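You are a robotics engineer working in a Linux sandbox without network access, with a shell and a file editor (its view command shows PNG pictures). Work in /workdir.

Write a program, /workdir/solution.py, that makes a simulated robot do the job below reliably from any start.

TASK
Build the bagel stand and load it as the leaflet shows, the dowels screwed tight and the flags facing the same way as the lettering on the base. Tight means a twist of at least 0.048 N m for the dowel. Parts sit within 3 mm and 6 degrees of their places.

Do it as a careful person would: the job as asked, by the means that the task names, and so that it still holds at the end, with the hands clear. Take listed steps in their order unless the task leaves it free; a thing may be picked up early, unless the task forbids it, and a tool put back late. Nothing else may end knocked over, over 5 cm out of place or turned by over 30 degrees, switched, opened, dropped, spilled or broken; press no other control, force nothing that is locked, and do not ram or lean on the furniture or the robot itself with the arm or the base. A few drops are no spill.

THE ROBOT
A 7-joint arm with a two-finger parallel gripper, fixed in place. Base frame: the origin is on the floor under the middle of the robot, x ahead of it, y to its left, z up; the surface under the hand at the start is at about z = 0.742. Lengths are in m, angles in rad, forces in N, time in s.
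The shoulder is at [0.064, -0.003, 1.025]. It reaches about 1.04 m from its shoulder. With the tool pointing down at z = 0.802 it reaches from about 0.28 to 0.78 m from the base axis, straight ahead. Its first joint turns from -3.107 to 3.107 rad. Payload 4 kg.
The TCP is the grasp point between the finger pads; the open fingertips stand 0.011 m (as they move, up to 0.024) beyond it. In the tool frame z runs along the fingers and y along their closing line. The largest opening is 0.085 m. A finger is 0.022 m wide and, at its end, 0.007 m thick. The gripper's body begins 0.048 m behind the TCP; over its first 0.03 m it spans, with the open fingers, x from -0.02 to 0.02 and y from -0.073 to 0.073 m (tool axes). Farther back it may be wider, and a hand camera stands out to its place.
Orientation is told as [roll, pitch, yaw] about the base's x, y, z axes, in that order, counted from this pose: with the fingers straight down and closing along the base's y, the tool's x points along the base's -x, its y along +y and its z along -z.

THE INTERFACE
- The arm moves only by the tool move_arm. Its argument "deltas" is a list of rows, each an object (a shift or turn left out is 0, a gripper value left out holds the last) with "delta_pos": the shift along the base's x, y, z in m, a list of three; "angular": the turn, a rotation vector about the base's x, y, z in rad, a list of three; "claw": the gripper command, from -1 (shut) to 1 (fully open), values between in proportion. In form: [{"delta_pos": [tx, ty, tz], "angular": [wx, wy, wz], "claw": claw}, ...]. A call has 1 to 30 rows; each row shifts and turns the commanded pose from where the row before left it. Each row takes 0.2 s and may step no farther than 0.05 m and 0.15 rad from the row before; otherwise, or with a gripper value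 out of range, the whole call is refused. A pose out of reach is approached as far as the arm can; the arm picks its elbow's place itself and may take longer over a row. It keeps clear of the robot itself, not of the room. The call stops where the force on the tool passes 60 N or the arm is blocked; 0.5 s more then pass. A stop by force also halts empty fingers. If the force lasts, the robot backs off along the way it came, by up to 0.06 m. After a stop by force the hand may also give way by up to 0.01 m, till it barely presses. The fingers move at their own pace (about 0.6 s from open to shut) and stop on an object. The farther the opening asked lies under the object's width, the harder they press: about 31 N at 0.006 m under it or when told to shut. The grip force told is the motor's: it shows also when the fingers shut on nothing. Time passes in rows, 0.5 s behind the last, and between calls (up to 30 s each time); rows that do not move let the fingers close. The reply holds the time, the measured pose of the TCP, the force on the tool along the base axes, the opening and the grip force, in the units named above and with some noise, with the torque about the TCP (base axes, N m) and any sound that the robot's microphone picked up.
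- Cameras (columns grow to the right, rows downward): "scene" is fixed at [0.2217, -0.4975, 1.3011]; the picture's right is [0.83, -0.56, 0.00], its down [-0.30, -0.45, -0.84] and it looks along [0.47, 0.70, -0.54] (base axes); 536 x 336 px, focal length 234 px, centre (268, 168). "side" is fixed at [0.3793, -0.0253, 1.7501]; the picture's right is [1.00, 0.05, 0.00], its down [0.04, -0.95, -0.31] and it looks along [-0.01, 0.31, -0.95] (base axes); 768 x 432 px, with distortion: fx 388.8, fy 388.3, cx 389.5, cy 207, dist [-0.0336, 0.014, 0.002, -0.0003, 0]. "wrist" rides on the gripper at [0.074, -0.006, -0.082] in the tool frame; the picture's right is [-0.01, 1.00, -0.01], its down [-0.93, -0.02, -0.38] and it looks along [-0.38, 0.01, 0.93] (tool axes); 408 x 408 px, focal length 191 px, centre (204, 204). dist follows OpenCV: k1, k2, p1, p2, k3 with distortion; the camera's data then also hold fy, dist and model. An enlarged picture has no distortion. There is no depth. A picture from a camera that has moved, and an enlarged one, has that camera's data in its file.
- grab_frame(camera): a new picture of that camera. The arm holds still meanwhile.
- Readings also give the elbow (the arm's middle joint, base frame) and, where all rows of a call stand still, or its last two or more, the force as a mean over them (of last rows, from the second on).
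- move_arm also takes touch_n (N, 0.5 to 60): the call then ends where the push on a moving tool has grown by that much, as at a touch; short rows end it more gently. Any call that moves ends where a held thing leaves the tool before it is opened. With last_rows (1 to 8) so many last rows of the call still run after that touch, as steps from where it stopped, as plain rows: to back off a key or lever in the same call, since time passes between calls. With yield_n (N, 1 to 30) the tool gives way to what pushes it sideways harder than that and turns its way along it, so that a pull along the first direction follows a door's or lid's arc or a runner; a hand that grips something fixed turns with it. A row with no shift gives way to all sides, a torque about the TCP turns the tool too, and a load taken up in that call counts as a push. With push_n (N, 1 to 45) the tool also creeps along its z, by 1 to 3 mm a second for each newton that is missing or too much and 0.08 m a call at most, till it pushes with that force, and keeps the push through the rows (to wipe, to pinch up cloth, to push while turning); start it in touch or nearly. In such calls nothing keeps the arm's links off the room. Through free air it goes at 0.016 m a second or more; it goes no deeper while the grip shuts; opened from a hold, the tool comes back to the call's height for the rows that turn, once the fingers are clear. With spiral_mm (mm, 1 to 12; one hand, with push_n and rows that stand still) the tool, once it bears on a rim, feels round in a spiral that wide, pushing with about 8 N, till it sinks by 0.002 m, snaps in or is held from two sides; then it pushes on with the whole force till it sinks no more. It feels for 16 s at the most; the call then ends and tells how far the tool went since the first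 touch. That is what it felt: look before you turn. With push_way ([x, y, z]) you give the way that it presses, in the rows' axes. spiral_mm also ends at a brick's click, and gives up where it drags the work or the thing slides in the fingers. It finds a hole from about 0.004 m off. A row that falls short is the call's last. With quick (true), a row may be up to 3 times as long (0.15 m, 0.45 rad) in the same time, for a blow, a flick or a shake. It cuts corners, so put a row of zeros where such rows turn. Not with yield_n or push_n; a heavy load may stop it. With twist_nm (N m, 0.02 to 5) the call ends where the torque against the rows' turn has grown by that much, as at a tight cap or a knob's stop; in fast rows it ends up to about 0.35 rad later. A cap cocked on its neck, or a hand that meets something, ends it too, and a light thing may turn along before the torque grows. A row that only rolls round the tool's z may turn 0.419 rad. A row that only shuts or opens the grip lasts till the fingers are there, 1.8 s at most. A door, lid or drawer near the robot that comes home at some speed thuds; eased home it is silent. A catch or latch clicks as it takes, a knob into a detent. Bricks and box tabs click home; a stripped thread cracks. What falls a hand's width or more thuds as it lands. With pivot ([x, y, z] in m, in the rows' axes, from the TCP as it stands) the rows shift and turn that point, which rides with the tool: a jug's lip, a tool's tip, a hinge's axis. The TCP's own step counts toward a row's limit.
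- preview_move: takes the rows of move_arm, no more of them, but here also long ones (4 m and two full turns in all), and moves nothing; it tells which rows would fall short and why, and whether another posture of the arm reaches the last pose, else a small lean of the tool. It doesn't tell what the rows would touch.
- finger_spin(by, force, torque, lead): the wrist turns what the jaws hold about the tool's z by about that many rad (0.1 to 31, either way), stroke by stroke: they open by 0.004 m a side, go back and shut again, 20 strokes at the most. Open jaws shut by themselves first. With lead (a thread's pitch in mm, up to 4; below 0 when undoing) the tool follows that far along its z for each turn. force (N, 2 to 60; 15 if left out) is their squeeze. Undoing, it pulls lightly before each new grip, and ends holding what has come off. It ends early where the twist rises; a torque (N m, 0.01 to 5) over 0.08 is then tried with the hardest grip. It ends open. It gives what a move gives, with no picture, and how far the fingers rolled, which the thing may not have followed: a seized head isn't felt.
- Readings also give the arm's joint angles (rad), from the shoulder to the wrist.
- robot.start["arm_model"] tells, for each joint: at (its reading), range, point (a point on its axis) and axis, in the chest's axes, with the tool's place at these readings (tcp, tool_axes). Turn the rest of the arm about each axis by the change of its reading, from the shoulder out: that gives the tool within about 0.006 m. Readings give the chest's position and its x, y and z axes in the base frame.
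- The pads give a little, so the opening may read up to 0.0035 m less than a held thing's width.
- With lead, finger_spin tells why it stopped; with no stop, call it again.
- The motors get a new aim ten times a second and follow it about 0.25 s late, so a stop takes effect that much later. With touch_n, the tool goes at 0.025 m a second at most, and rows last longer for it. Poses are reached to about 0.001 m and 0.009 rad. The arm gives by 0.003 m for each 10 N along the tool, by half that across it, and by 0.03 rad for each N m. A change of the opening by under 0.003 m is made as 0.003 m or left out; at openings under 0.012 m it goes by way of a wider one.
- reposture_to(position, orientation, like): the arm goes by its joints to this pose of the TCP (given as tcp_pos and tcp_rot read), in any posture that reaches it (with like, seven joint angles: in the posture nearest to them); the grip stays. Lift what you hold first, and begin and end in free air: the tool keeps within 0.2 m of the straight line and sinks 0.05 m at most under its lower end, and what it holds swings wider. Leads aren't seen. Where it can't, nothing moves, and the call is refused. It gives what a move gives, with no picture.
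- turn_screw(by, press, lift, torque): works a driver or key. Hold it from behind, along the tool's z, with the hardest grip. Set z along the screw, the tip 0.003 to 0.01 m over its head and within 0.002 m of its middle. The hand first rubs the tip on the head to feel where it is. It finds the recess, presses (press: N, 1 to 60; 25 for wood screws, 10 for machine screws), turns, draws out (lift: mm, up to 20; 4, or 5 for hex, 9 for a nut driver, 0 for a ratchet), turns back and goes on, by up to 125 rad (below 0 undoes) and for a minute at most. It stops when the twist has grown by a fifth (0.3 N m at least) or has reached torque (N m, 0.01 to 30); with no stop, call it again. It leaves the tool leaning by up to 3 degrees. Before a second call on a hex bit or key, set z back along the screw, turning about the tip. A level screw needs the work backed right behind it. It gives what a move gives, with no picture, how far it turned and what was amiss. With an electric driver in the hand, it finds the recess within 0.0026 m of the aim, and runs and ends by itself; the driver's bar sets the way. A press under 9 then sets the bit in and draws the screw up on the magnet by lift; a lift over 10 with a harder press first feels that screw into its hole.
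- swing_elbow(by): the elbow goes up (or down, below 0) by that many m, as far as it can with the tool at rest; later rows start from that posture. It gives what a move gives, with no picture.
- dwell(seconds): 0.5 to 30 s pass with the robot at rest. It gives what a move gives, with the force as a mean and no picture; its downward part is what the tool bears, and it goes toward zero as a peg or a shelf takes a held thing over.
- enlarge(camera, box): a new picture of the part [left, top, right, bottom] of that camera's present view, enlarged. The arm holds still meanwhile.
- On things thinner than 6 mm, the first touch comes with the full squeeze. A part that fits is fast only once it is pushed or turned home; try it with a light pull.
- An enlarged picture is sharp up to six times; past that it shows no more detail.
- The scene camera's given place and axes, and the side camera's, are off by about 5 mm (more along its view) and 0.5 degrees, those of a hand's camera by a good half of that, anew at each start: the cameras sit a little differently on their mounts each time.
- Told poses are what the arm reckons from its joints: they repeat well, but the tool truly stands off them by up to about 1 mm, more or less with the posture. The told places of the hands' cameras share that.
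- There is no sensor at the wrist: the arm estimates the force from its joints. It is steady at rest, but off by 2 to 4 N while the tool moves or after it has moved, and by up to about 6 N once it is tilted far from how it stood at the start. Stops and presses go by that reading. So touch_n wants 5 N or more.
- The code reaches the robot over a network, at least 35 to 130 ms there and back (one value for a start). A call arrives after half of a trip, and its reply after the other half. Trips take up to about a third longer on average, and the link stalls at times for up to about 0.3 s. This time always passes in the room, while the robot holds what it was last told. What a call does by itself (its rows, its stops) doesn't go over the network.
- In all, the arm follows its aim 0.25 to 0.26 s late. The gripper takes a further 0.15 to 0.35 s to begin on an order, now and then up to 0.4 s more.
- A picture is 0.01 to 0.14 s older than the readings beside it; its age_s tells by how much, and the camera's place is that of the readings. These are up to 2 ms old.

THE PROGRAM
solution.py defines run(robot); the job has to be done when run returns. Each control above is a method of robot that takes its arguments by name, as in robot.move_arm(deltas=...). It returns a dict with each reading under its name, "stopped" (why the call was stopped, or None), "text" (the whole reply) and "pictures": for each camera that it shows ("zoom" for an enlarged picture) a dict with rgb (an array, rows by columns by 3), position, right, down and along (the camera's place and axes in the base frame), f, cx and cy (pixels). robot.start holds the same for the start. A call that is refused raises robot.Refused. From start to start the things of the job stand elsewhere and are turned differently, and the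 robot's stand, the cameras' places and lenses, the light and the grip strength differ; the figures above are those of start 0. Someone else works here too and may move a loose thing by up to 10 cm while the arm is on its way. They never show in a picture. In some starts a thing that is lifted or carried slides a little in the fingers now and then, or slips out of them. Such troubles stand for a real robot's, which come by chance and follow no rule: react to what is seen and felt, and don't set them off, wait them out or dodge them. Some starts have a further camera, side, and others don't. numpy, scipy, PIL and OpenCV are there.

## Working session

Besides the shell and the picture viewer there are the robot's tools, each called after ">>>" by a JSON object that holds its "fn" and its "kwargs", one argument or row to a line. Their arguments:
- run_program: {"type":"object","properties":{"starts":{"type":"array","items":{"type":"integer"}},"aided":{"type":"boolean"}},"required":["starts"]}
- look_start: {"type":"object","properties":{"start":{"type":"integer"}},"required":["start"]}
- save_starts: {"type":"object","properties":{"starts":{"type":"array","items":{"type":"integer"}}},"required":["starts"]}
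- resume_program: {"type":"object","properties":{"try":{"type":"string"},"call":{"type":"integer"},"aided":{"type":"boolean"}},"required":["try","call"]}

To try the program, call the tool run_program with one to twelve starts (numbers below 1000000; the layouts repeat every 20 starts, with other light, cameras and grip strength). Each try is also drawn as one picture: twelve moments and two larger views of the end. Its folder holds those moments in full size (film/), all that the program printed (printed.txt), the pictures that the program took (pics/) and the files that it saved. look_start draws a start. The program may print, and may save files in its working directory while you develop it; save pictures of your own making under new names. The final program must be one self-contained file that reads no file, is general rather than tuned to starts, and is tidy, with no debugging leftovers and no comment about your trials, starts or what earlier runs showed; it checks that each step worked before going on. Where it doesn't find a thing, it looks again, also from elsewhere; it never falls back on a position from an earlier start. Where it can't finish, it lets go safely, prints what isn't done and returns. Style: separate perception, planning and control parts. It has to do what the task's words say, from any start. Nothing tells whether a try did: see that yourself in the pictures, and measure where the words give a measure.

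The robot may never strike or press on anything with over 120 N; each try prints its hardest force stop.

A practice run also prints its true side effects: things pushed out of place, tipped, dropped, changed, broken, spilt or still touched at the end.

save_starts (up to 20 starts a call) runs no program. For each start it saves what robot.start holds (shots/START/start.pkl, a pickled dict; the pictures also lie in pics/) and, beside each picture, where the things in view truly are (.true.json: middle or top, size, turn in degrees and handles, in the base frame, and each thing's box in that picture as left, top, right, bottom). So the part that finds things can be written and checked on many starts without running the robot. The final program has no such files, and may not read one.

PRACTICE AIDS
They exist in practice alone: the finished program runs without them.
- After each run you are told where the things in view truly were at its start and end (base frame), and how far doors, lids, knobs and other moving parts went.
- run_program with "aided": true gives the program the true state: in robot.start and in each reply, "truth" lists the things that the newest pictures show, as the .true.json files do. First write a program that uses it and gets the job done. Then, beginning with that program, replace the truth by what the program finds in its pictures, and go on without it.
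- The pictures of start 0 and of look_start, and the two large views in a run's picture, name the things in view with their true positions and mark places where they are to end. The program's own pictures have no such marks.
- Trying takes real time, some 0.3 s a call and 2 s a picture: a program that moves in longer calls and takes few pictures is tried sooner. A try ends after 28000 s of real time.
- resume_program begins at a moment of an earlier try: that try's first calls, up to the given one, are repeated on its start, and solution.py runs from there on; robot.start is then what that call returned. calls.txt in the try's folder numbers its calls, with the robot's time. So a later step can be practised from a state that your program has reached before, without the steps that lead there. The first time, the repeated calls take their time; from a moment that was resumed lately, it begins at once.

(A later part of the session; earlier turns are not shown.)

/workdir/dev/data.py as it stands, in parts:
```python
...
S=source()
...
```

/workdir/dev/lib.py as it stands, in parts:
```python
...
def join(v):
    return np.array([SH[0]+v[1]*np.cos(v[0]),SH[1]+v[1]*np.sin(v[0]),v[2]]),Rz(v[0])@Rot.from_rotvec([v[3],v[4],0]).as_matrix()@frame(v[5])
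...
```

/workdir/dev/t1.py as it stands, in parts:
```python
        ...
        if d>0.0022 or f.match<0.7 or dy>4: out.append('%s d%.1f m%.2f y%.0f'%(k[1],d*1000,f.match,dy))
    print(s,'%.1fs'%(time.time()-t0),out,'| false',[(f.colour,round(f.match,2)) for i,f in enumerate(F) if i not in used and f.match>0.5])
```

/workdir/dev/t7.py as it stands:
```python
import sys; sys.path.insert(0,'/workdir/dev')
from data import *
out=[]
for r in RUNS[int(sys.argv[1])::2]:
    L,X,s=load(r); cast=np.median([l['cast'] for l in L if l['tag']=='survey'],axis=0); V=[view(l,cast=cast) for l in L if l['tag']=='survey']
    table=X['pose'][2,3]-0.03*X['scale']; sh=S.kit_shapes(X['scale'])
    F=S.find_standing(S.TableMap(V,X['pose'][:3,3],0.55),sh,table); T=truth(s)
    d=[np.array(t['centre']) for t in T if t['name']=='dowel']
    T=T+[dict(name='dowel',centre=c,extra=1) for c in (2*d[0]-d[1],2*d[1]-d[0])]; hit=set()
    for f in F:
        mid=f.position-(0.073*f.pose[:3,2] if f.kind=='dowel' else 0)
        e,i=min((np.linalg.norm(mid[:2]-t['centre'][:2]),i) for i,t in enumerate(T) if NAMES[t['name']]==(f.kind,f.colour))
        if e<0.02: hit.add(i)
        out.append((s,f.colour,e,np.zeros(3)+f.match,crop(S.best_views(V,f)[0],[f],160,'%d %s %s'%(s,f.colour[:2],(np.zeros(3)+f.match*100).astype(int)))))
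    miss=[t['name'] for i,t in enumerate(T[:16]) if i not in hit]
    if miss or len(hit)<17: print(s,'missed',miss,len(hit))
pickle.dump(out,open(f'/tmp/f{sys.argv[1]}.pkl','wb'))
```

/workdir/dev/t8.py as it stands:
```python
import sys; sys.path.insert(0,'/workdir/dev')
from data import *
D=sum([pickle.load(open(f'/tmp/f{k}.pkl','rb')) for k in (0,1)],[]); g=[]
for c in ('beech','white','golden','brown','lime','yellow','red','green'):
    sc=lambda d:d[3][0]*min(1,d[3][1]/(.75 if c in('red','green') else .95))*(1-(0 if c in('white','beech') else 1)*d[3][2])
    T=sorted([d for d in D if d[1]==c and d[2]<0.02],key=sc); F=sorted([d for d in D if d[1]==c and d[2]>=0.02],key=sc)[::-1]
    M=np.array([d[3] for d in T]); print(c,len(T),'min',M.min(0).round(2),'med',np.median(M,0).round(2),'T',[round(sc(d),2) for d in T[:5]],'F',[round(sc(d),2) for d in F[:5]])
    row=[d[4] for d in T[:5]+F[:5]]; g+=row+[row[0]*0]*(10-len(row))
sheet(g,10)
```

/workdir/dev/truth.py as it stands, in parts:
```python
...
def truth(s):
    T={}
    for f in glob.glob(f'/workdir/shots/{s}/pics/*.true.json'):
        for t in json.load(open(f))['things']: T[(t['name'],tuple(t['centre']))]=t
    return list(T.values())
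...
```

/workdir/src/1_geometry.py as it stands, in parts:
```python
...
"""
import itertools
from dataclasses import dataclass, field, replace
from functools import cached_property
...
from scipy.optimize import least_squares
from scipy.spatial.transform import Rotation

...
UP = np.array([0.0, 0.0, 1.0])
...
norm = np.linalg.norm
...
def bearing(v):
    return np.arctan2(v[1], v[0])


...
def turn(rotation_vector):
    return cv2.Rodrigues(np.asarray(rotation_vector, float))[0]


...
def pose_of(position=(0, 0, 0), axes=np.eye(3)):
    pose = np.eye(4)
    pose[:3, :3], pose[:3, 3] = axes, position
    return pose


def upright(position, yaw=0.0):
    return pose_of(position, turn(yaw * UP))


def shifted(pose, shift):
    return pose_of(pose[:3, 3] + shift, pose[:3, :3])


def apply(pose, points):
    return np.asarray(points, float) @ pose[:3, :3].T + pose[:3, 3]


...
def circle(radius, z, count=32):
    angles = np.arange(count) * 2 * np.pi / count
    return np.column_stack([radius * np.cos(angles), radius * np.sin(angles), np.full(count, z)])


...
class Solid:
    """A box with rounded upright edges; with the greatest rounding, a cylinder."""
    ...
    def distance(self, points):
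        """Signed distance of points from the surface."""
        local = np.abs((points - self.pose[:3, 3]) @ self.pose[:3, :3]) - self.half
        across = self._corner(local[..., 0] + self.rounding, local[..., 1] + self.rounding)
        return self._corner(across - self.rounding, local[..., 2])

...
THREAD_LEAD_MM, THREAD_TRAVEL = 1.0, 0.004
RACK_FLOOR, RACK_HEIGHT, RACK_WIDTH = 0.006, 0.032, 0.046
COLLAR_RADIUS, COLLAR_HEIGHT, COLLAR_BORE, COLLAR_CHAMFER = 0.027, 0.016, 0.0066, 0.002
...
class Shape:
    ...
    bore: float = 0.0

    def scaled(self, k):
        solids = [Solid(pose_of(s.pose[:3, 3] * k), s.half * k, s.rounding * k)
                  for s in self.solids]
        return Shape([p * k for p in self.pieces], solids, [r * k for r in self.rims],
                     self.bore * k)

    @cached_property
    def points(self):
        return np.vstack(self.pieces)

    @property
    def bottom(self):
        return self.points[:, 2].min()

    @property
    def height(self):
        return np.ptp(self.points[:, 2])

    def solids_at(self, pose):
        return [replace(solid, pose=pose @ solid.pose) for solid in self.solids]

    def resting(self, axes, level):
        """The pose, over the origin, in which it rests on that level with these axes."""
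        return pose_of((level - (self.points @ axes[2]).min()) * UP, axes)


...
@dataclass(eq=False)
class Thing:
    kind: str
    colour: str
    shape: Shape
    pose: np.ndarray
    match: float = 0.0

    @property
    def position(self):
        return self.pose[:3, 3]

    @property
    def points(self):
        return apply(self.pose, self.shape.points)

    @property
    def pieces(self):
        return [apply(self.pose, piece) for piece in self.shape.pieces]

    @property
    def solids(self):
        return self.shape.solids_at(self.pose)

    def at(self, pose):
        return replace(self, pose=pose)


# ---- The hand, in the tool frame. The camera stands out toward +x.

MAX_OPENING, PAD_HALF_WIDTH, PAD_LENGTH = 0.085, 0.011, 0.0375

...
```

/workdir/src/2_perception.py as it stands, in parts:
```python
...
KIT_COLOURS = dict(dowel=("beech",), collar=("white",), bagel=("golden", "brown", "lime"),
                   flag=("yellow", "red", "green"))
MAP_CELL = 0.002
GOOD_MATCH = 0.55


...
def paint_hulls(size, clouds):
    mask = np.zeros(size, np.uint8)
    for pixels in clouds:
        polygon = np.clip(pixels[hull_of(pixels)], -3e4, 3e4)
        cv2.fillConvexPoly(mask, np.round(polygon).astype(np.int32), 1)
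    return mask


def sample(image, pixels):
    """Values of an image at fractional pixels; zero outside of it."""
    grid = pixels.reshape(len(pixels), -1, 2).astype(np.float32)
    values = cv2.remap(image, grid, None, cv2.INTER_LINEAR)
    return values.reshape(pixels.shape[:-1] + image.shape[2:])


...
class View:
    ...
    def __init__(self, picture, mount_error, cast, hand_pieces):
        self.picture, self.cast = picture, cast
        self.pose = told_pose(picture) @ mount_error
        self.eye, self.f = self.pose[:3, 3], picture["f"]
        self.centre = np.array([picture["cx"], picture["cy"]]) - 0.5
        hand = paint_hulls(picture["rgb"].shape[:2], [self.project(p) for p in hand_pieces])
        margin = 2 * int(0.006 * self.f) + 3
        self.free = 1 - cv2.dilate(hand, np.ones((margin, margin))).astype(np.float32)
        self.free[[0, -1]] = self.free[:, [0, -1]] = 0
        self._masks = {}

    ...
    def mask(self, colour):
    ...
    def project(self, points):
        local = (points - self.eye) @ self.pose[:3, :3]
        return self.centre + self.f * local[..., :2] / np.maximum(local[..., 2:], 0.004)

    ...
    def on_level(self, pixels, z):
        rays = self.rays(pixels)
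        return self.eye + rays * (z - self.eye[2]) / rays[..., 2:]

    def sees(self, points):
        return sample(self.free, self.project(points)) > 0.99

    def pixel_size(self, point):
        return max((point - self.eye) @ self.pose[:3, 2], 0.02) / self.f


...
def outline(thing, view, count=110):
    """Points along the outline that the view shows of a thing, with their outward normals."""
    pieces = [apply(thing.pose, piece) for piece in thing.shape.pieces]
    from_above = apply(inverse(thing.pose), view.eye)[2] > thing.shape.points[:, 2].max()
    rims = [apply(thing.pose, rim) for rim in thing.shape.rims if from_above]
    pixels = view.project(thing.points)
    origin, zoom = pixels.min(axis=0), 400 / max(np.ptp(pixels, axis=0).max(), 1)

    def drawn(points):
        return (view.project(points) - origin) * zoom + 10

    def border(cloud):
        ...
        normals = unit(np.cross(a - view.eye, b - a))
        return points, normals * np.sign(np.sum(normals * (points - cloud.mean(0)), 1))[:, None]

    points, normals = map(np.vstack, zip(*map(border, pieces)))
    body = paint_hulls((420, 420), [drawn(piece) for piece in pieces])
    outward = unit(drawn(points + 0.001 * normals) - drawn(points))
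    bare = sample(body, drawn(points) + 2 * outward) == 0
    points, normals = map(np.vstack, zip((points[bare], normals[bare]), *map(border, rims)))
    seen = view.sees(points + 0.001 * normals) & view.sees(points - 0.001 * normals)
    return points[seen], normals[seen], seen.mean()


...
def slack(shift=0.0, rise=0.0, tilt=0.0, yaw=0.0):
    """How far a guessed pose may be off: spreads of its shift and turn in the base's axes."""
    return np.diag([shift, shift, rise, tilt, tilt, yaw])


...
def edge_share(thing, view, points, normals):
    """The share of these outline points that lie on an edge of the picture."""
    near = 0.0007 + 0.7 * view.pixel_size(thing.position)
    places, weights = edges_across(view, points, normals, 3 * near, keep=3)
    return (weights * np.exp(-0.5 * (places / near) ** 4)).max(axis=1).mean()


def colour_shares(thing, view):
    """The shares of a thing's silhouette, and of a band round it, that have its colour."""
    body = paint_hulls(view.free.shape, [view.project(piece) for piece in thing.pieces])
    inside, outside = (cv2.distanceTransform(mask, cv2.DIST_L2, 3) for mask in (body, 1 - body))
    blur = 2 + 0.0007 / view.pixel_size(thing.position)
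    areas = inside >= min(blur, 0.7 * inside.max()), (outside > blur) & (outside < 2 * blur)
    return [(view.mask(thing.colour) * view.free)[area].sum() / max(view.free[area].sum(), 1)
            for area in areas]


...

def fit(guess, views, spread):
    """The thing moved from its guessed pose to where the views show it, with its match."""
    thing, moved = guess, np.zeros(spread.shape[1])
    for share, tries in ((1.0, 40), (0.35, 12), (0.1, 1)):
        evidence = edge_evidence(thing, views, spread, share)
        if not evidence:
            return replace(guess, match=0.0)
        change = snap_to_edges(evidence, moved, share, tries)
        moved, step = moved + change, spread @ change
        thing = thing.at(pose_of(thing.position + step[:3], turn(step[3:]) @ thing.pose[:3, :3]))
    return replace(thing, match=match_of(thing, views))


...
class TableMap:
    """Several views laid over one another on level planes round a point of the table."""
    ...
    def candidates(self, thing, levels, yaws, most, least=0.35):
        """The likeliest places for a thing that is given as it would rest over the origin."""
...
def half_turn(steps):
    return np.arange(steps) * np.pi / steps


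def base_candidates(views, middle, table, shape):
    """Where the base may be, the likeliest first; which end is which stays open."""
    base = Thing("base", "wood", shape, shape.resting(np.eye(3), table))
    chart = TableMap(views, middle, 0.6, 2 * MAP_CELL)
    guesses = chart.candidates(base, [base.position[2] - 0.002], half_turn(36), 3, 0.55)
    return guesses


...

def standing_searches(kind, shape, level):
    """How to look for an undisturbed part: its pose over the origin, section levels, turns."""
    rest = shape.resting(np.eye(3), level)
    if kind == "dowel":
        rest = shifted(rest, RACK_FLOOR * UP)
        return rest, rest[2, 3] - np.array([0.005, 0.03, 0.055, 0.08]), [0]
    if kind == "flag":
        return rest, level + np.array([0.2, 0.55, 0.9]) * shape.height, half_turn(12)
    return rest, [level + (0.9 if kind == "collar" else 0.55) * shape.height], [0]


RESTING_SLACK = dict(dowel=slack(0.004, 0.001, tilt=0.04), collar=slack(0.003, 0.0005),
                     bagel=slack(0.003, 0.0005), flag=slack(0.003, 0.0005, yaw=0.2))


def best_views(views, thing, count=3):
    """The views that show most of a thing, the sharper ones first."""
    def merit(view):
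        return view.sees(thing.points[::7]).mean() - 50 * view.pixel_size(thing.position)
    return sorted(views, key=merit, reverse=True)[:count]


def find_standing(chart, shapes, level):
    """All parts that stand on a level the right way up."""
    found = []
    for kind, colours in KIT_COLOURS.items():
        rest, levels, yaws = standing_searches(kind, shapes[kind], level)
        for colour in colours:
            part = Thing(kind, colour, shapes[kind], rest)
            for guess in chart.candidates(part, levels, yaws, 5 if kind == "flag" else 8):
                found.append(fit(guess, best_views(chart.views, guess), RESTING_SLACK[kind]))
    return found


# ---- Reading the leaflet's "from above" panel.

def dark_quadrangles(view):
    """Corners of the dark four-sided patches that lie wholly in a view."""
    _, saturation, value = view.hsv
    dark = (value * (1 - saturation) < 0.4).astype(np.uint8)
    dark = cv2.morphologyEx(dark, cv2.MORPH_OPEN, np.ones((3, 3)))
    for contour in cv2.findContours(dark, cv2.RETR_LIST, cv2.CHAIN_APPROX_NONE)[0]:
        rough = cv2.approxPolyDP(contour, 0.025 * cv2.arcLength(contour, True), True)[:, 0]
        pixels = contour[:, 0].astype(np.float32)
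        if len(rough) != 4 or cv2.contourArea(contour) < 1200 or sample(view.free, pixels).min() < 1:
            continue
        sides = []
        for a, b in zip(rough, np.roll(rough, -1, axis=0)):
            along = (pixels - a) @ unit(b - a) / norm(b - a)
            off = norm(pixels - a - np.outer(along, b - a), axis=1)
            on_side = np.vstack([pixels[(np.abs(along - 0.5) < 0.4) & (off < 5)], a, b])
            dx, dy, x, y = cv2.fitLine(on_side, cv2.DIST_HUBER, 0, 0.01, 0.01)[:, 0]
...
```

View /workdir/v/a.png

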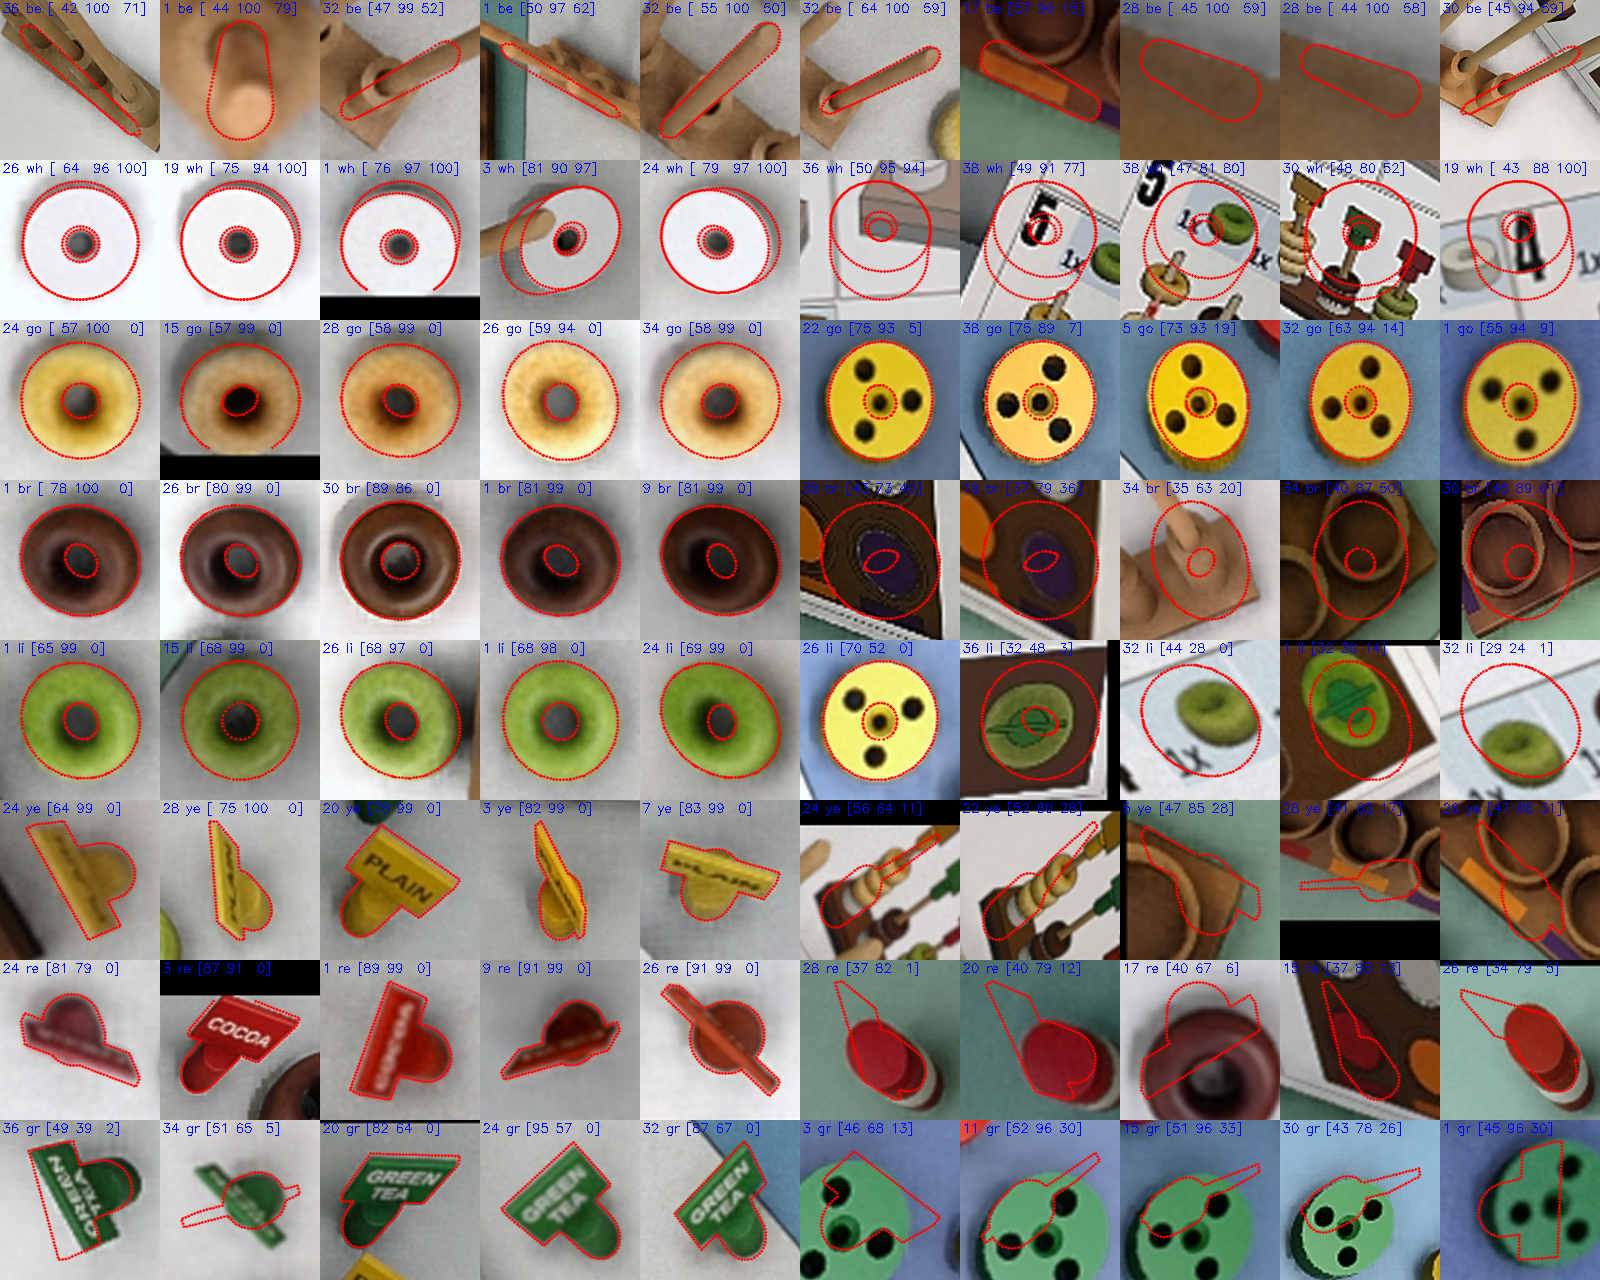

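```bash
cd /workdir && python3 - <<'EOF'
p='src/1_geometry.py'; s=open(p).read()
s=s.replace("import itertools\n","import copy\nimport itertools\n")
s=s.replace("from scipy.spatial.transform","from scipy.spatial import ConvexHull\nfrom scipy.spatial.transform")
s=s.replace('''class Thing:
    kind: str
    colour: str
    shape: Shape
    pose: np.ndarray
    match: float = 0.0
''','''class Thing:
    """A shape at a pose. Below the height hidden_under, it is inside something else."""
    kind: str
    colour: str
    shape: Shape
    pose: np.ndarray
    match: float = 0.0
    hidden_under: float = 0.0
''')
s=s.replace('''    @property
    def pieces(self):
        return [apply''','''    @property
    def middle(self):
        return (self.points.min(axis=0) + self.points.max(axis=0)) / 2

    @property
    def pieces(self):
        return [apply''')
s=s.replace('''    def at(self, pose):
        return replace(self, pose=pose)
''','''    def at(self, pose):
        return replace(self, pose=pose)

    def spun(self, angle):
        """The thing turned about its own axis."""
        return self.at(self.pose @ upright((0, 0, 0), angle))
''')
s=s.replace("RACK_FLOOR, RACK_HEIGHT, RACK_WIDTH = 0.006, 0.032, 0.046","RACK_FLOOR, RACK_RADIUS, CUP_HEIGHT, CUP_RADIUS = 0.006, 0.03, 0.034, 0.016")
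open(p,'w').write(s)

p='src/2_perception.py'; s=open(p).read()
s=s.replace('''GOOD_MATCH = 0.55
''','''FAIR_MATCH, SURE_MATCH = 0.55, 0.72
''')
a=s.index("        hand = paint_hulls(picture"); b=s.index("    @cached_property\n    def rgb")
s=s[:a]+'''        self.free = np.pad(np.ones(np.subtract(picture["rgb"].shape[:2], 2), np.float32), 1)
        self._hide(hand_pieces)
        self._masks = {}

    def _hide(self, pieces):
        hidden = paint_hulls(self.free.shape, [self.project(piece) for piece in pieces])
        margin = 2 * int(0.006 * self.f) + 3
        self.free = self.free * (1 - cv2.dilate(hidden, np.ones((margin, margin))))

    def without(self, things):
        """The same view with the regions of these things left out."""
        view = copy.copy(self)
        view._hide([piece for thing in things for piece in thing.pieces])
        return view

'''+s[b:]
s=s.replace("    pieces = [apply(thing.pose, piece) for piece in thing.shape.pieces]\n    from_above","    pieces = thing.pieces\n    from_above")
s=s.replace('''    seen = view.sees(points + 0.001 * normals) & view.sees(points - 0.001 * normals)
    return points[seen], normals[seen], seen.mean()
''','''    exposed = points[:, 2] > thing.hidden_under
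    seen = exposed & view.sees(points + 0.001 * normals) & view.sees(points - 0.001 * normals)
    return points[seen], normals[seen], seen.sum() / max(exposed.sum(), 20)
''')
a=s.index('def colour_shares'); b=s.index('def fit(')
s=s[:a]+'''def colour_share(thing, view):
    """The share of a thing's silhouette that has its colour."""
    floor = [-np.inf, -np.inf, thing.hidden_under]
    body = paint_hulls(view.free.shape, [view.project(np.maximum(p, floor)) for p in thing.pieces])
    depth = cv2.distanceTransform(body, cv2.DIST_L2, 3) * view.free
    core = depth > min(2 + 0.0007 / view.pixel_size(thing.position), 0.6 * depth.max())
    return view.mask(thing.colour)[core].sum() / max(core.sum(), 1)


def evenness(ring, view):
    """1 where a ring's face changes gently all the way round, 0 where it has holes or print."""
    side = np.sign((view.eye - ring.position) @ ring.pose[:3, 2])
    radius = (ring.shape.bore + ring.shape.solids[0].half[0]) / 2
    crest = apply(ring.pose, circle(radius, side * ring.shape.height / 2, 48))
    light, seen = sample(view.rgb, view.project(crest)).max(axis=1) + 0.1, view.sees(crest)
    jumps = np.abs(light - np.roll(light, 2)) * (seen & np.roll(seen, 2)) / light.max()
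    return np.interp(np.percentile(jumps, 88), [0.2, 0.45], [1, 0])


def match_of(thing, views):
    """0 to 1: how well the views bear out a thing's outline and colour."""
    usual_edges, usual_colour = dict(bagel=(0.82, 0.9), dowel=(0.85, 0.9),
                                     flag=(1.0, 0.7)).get(thing.kind, (0.95, 0.85))
    merits, weights = [], []
    for view in views:
        points, normals, seen = outline(thing, view)
        if seen > 0.15:
            merits.append(min(1.0, edge_share(thing, view, points, normals) / usual_edges)
                          * min(1.0, colour_share(thing, view) / usual_colour)
                          * (evenness(thing, view) if thing.shape.bore else 1))
            weights.append(seen)
    return float(np.dot(merits, weights) / max(sum(weights), 0.3))


'''+s[b:]
s=s.replace('''    guesses = chart.candidates(base, [base.position[2] - 0.002], half_turn(36), 3, 0.55)
    return guesses
''','''    return chart.candidates(base, [base.position[2] - 0.002], half_turn(36), 3, 0.55)
''')
a=s.index('def standing_searches'); b=s.index('# ---- Reading the leaflet')
s=s[:a]+'''RESTING_SLACK = dict(dowel=slack(0.004, 0.001, tilt=0.04), collar=slack(0.003, 0.0005),
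                     bagel=slack(0.003, 0.0002), flag=slack(0.003, 0.0005, yaw=0.2))


def share_seen(view, thing):
    return view.sees(thing.points[::3]).mean()


def refine(guess, views, spread, yaws=(0,)):
    """The best fit to those views that show the thing, from a guess that may be turned wrongly."""
    views = sorted(views, key=lambda view: -share_seen(view, guess))[:4]
    if share_seen(views[0], guess) < 0.6:
        return replace(guess, match=0.0)
    starts = [guess.at(pose_of(guess.position, turn(yaw * UP) @ guess.pose[:3, :3])) for yaw in yaws]
    best = max((fit(start, views, spread) for start in starts), key=lambda thing: thing.match)
    if 0.25 < best.match < SURE_MATCH:
        best = max(best, fit(best, views, spread), key=lambda thing: thing.match)
    return best


def find_standing(chart, part, level):
    """Parts like this one that stand on a level the right way up; dowels stand in their rack."""
    part, yaws, most = part.at(part.shape.resting(np.eye(3), level)), [0], 6
    sections = dict(dowel=(0.45, 0.65, 0.85, 1.0), collar=(0.9,), bagel=(0.55,),
                    flag=(0.2, 0.55, 0.9))[part.kind]
    if part.kind == "dowel":
        part = replace(part, pose=shifted(part.pose, RACK_FLOOR * UP), hidden_under=level + CUP_HEIGHT)
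    if part.kind == "flag":
        yaws, most = half_turn(12), 4
    guesses = chart.candidates(part, level + np.array(sections) * part.shape.height, yaws, most, 0.3)
    return [refine(guess, chart.views, RESTING_SLACK[part.kind], yaws[::4]) for guess in guesses]


def overlap(a, b):
    """Whether two things, as they were found, claim the same room."""
    return any(np.min(solid.distance(other.middle[None])) < 0.003
               for one, other in ((a, b), (b, a)) for solid in one.solids)


def best_distinct(things):
    """The things that match fairly well, without those that overlap a better one."""
    kept = []
    for thing in sorted(things, key=lambda thing: -thing.match):
        if thing.match > FAIR_MATCH and not any(overlap(thing, other) for other in kept):
            kept.append(thing)
    return kept


def kit_parts(shapes):
    return [Thing(kind, colour, shapes[kind], np.eye(4))
            for kind, colours in KIT_COLOURS.items() for colour in colours]


'''+s[b:]
s=s.replace('''# ---- Reading the leaflet's "from above" panel.

''','''# ---- Reading the leaflet's "from above" panel. The page is measured in widths of that panel.

PANEL_HEIGHT, PAGE_SIZE, PAGE_MIDDLE = 0.345, np.array([2.4, 1.72]), np.array([-0.56, 0.75])
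PANEL_FOOT, PAGE_LEAN = 0.0167, 0.51


@dataclass
class Leaflet:
    """The colours of the bagels and flags on the posts from left to right, and the board."""
    bagels: tuple
    flags: tuple
    board: Solid
    match: float


''')
s+='''

def colour_order(view, page, radius, colours):
    """Which colour each of the panel's three discs has at a radius, and how clearly so."""
    ring = circle(radius, 0)
    ring = ring[np.abs(ring[:, 1]) > 0.4 * radius]
    discs = [cv2.perspectiveTransform((ring[None, :, :2] + [x, PANEL_HEIGHT / 2]), page)[0]
             for x in (-1 / 3, 0, 1 / 3)]
    return max((np.mean([sample(view.mask(colour), disc) for colour, disc in zip(order, discs)]),
                order) for order in itertools.permutations(colours))


def read_leaflets(view, table):
    """What the view shows of panels with three loaded posts, on a board that stands on the table."""
    panel = np.array([[-0.5, 0, 0], [0.5, 0, 0], [0.5, PANEL_HEIGHT, 0], [-0.5, PANEL_HEIGHT, 0]])
    for quadrangle, first in itertools.product(dark_quadrangles(view), range(4)):
        pixels = np.roll(quadrangle, first, axis=0)
        left, right = view.on_level(pixels[:2], table + PANEL_FOOT)
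        width = norm(right - left)
        pose = pose_of((left + right) / 2,
                       turn(bearing(right - left) * UP) @ turn([np.pi / 2 - PAGE_LEAN, 0, 0]))
        miss = np.abs(view.project(apply(pose, panel * width)) - pixels).max()
        if not 0.1 < width < 0.3 or miss > 0.12 * norm(pixels[1] - pixels[0]):
            continue
        page = cv2.getPerspectiveTransform(np.float32(panel[:, :2]), np.float32(pixels))
        bagel_match, bagels = colour_order(view, page, 0.075, KIT_COLOURS["bagel"])
        flag_match, flags = colour_order(view, page, 0.022, KIT_COLOURS["flag"])
        board = Solid(pose @ pose_of([*PAGE_MIDDLE * width, -0.02]),
                      np.append(PAGE_SIZE * width / 2, 0.024))
        if min(bagel_match, flag_match) > FAIR_MATCH:
            yield Leaflet(bagels, flags, board, bagel_match + flag_match - miss / 20)
'''
open(p,'w').write(s)
EOF
python3 - <<'EOF'
import re
s=open('/workdir/dev/t7.py').read()
s=s.replace("F=S.find_standing(S.TableMap(V,X['pose'][:3,3],0.55),sh,table); T=truth(s)","""import time; t0=time.time(); ch=S.TableMap(V,X['pose'][:3,3],0.55); F=[f for p in S.kit_parts(sh) for f in S.find_standing(ch,p,table)]; T=truth(s)
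    print(s,'%.0fs'%(time.time()-t0),[(''.join(c[0] for c in l.bagels+l.flags),round(float(l.match),2)) for v in V for l in S.read_leaflets(v,table)])""")
s=s.replace("np.zeros(3)+f.match,","f.match,").replace("(np.zeros(3)+f.match*100).astype(int)","round(f.match,2)")
open('/workdir/dev/t7.py','w').write(s)
s=open('/workdir/dev/t8.py').read()
s=re.sub(r"sc=lambda.*","sc=lambda d:d[3]",s).replace("'min',M.min(0).round(2),","")
open('/workdir/dev/t8.py','w').write(s)
EOF
export OMP_NUM_THREADS=1; (python3 dev/t7.py 0 & python3 dev/t7.py 1; wait); python3 dev/t8.py
```

```text
20 7s [('gblyrg', 1.99), ('gblyrg', 1.95), ('gblyrg', 1.94)]
1 8s [('gblyrg', 1.94), ('gblyrg', 1.96)]Traceback (most recent call last):
  File "/workdir/dev/t7.py", line 15, in <module>
    out.append((s,f.colour,e,f.match,crop(S.best_views(V,f)[0],[f],160,'%d %s %s'%(s,f.colour[:2],round(f.match,2)))))
                                          ^^^^^^^^^^^^
AttributeError: module 'S' has no attribute 'best_views'
Traceback (most recent call last):
  File "/workdir/dev/t7.py", line 15, in <module>
    out.append((s,f.colour,e,f.match,crop(S.best_views(V,f)[0],[f],160,'%d %s %s'%(s,f.colour[:2],round(f.match,2)))))
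                                          ^^^^^^^^^^^^
AttributeError: module 'S' has no attribute 'best_views'
Traceback (most recent call last):
  File "/workdir/dev/t8.py", line 6, in <module>
    T=sorted([d for d in D if d[1]==c and d[2]<0.02],key=sc); F=sorted([d for d in D if d[1]==c and d[2]>=0.02],key=sc)[::-1]
ValueError: The truth value of an array with more than one element is ambiguous. Use a.any() or a.all()
```

```bash
cd /workdir && sed -i 's/S.best_views(V,f)\[0\]/max(V,key=lambda v:S.share_seen(v,f)-50*v.pixel_size(f.position))/; s/    print(s,.%.0fs.%(time.time()-t0),\[\(.*\)\])/    print(s,max([\1],key=lambda l:l[1],default=None),end=" ")/' dev/t7.py; export OMP_NUM_THREADS=1; (python3 dev/t7.py 0 & python3 dev/t7.py 1; wait); echo; python3 dev/t8.py
```

```text
1 ('gblyrg', 1.96) 3 ('gblygr', 1.95) 5 ('gblygr', 1.97) 7 ('gblyrg', 1.98) 7 missed ['green tea flag'] 16
9 ('gblygr', 1.98) 11 ('gblygr', 1.98) 13 ('gblygr', 1.96) 15 ('gblygr', 1.95) 17 ('gblygr', 1.97) 19 ('gblygr', 1.95) 20 ('gblyrg', 1.99) 22 ('gblygr', 1.98) 24 ('gblygr', 1.96) 26 ('gblygr', 1.98) 28 ('gblygr', 1.95) 30 ('gblygr', 1.97) 32 ('gblygr', 1.96) 32 missed [] 16
34 ('gblygr', 1.92) 36 None 38 ('gblyrg', 1.97) 
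beech 60 med 0.9 T [0.45, 0.63, 0.66, 0.7, 0.71] F [0.8, 0.75, 0.6, 0.59, 0.57]
white 60 med 0.9 T [0.68, 0.78, 0.81, 0.84, 0.84] F [0.54, 0.45, 0.44, 0.44, 0.43]
golden 60 med 0.87 T [0.66, 0.69, 0.7, 0.71, 0.72] F [0.42, 0.41, 0.41, 0.4, 0.39]
brown 40 med 1.0 T [0.86, 0.89, 0.94, 0.94, 0.97] F [0.47, 0.45, 0.43, 0.43, 0.42]
lime 60 med 0.95 T [0.8, 0.82, 0.82, 0.83, 0.83] F [0.21, 0.21, 0.17, 0.15, 0.14]
yellow 20 med 0.89 T [0.64, 0.74, 0.75, 0.78, 0.8] F [0.53, 0.48, 0.47, 0.47, 0.46]
red 20 med 0.95 T [0.82, 0.83, 0.87, 0.88, 0.91] F [0.6, 0.56, 0.52, 0.48, 0.47]
green 19 med 0.91 T [0.68, 0.71, 0.73, 0.78, 0.8] F [0.58, 0.55, 0.55, 0.54, 0.52]
```

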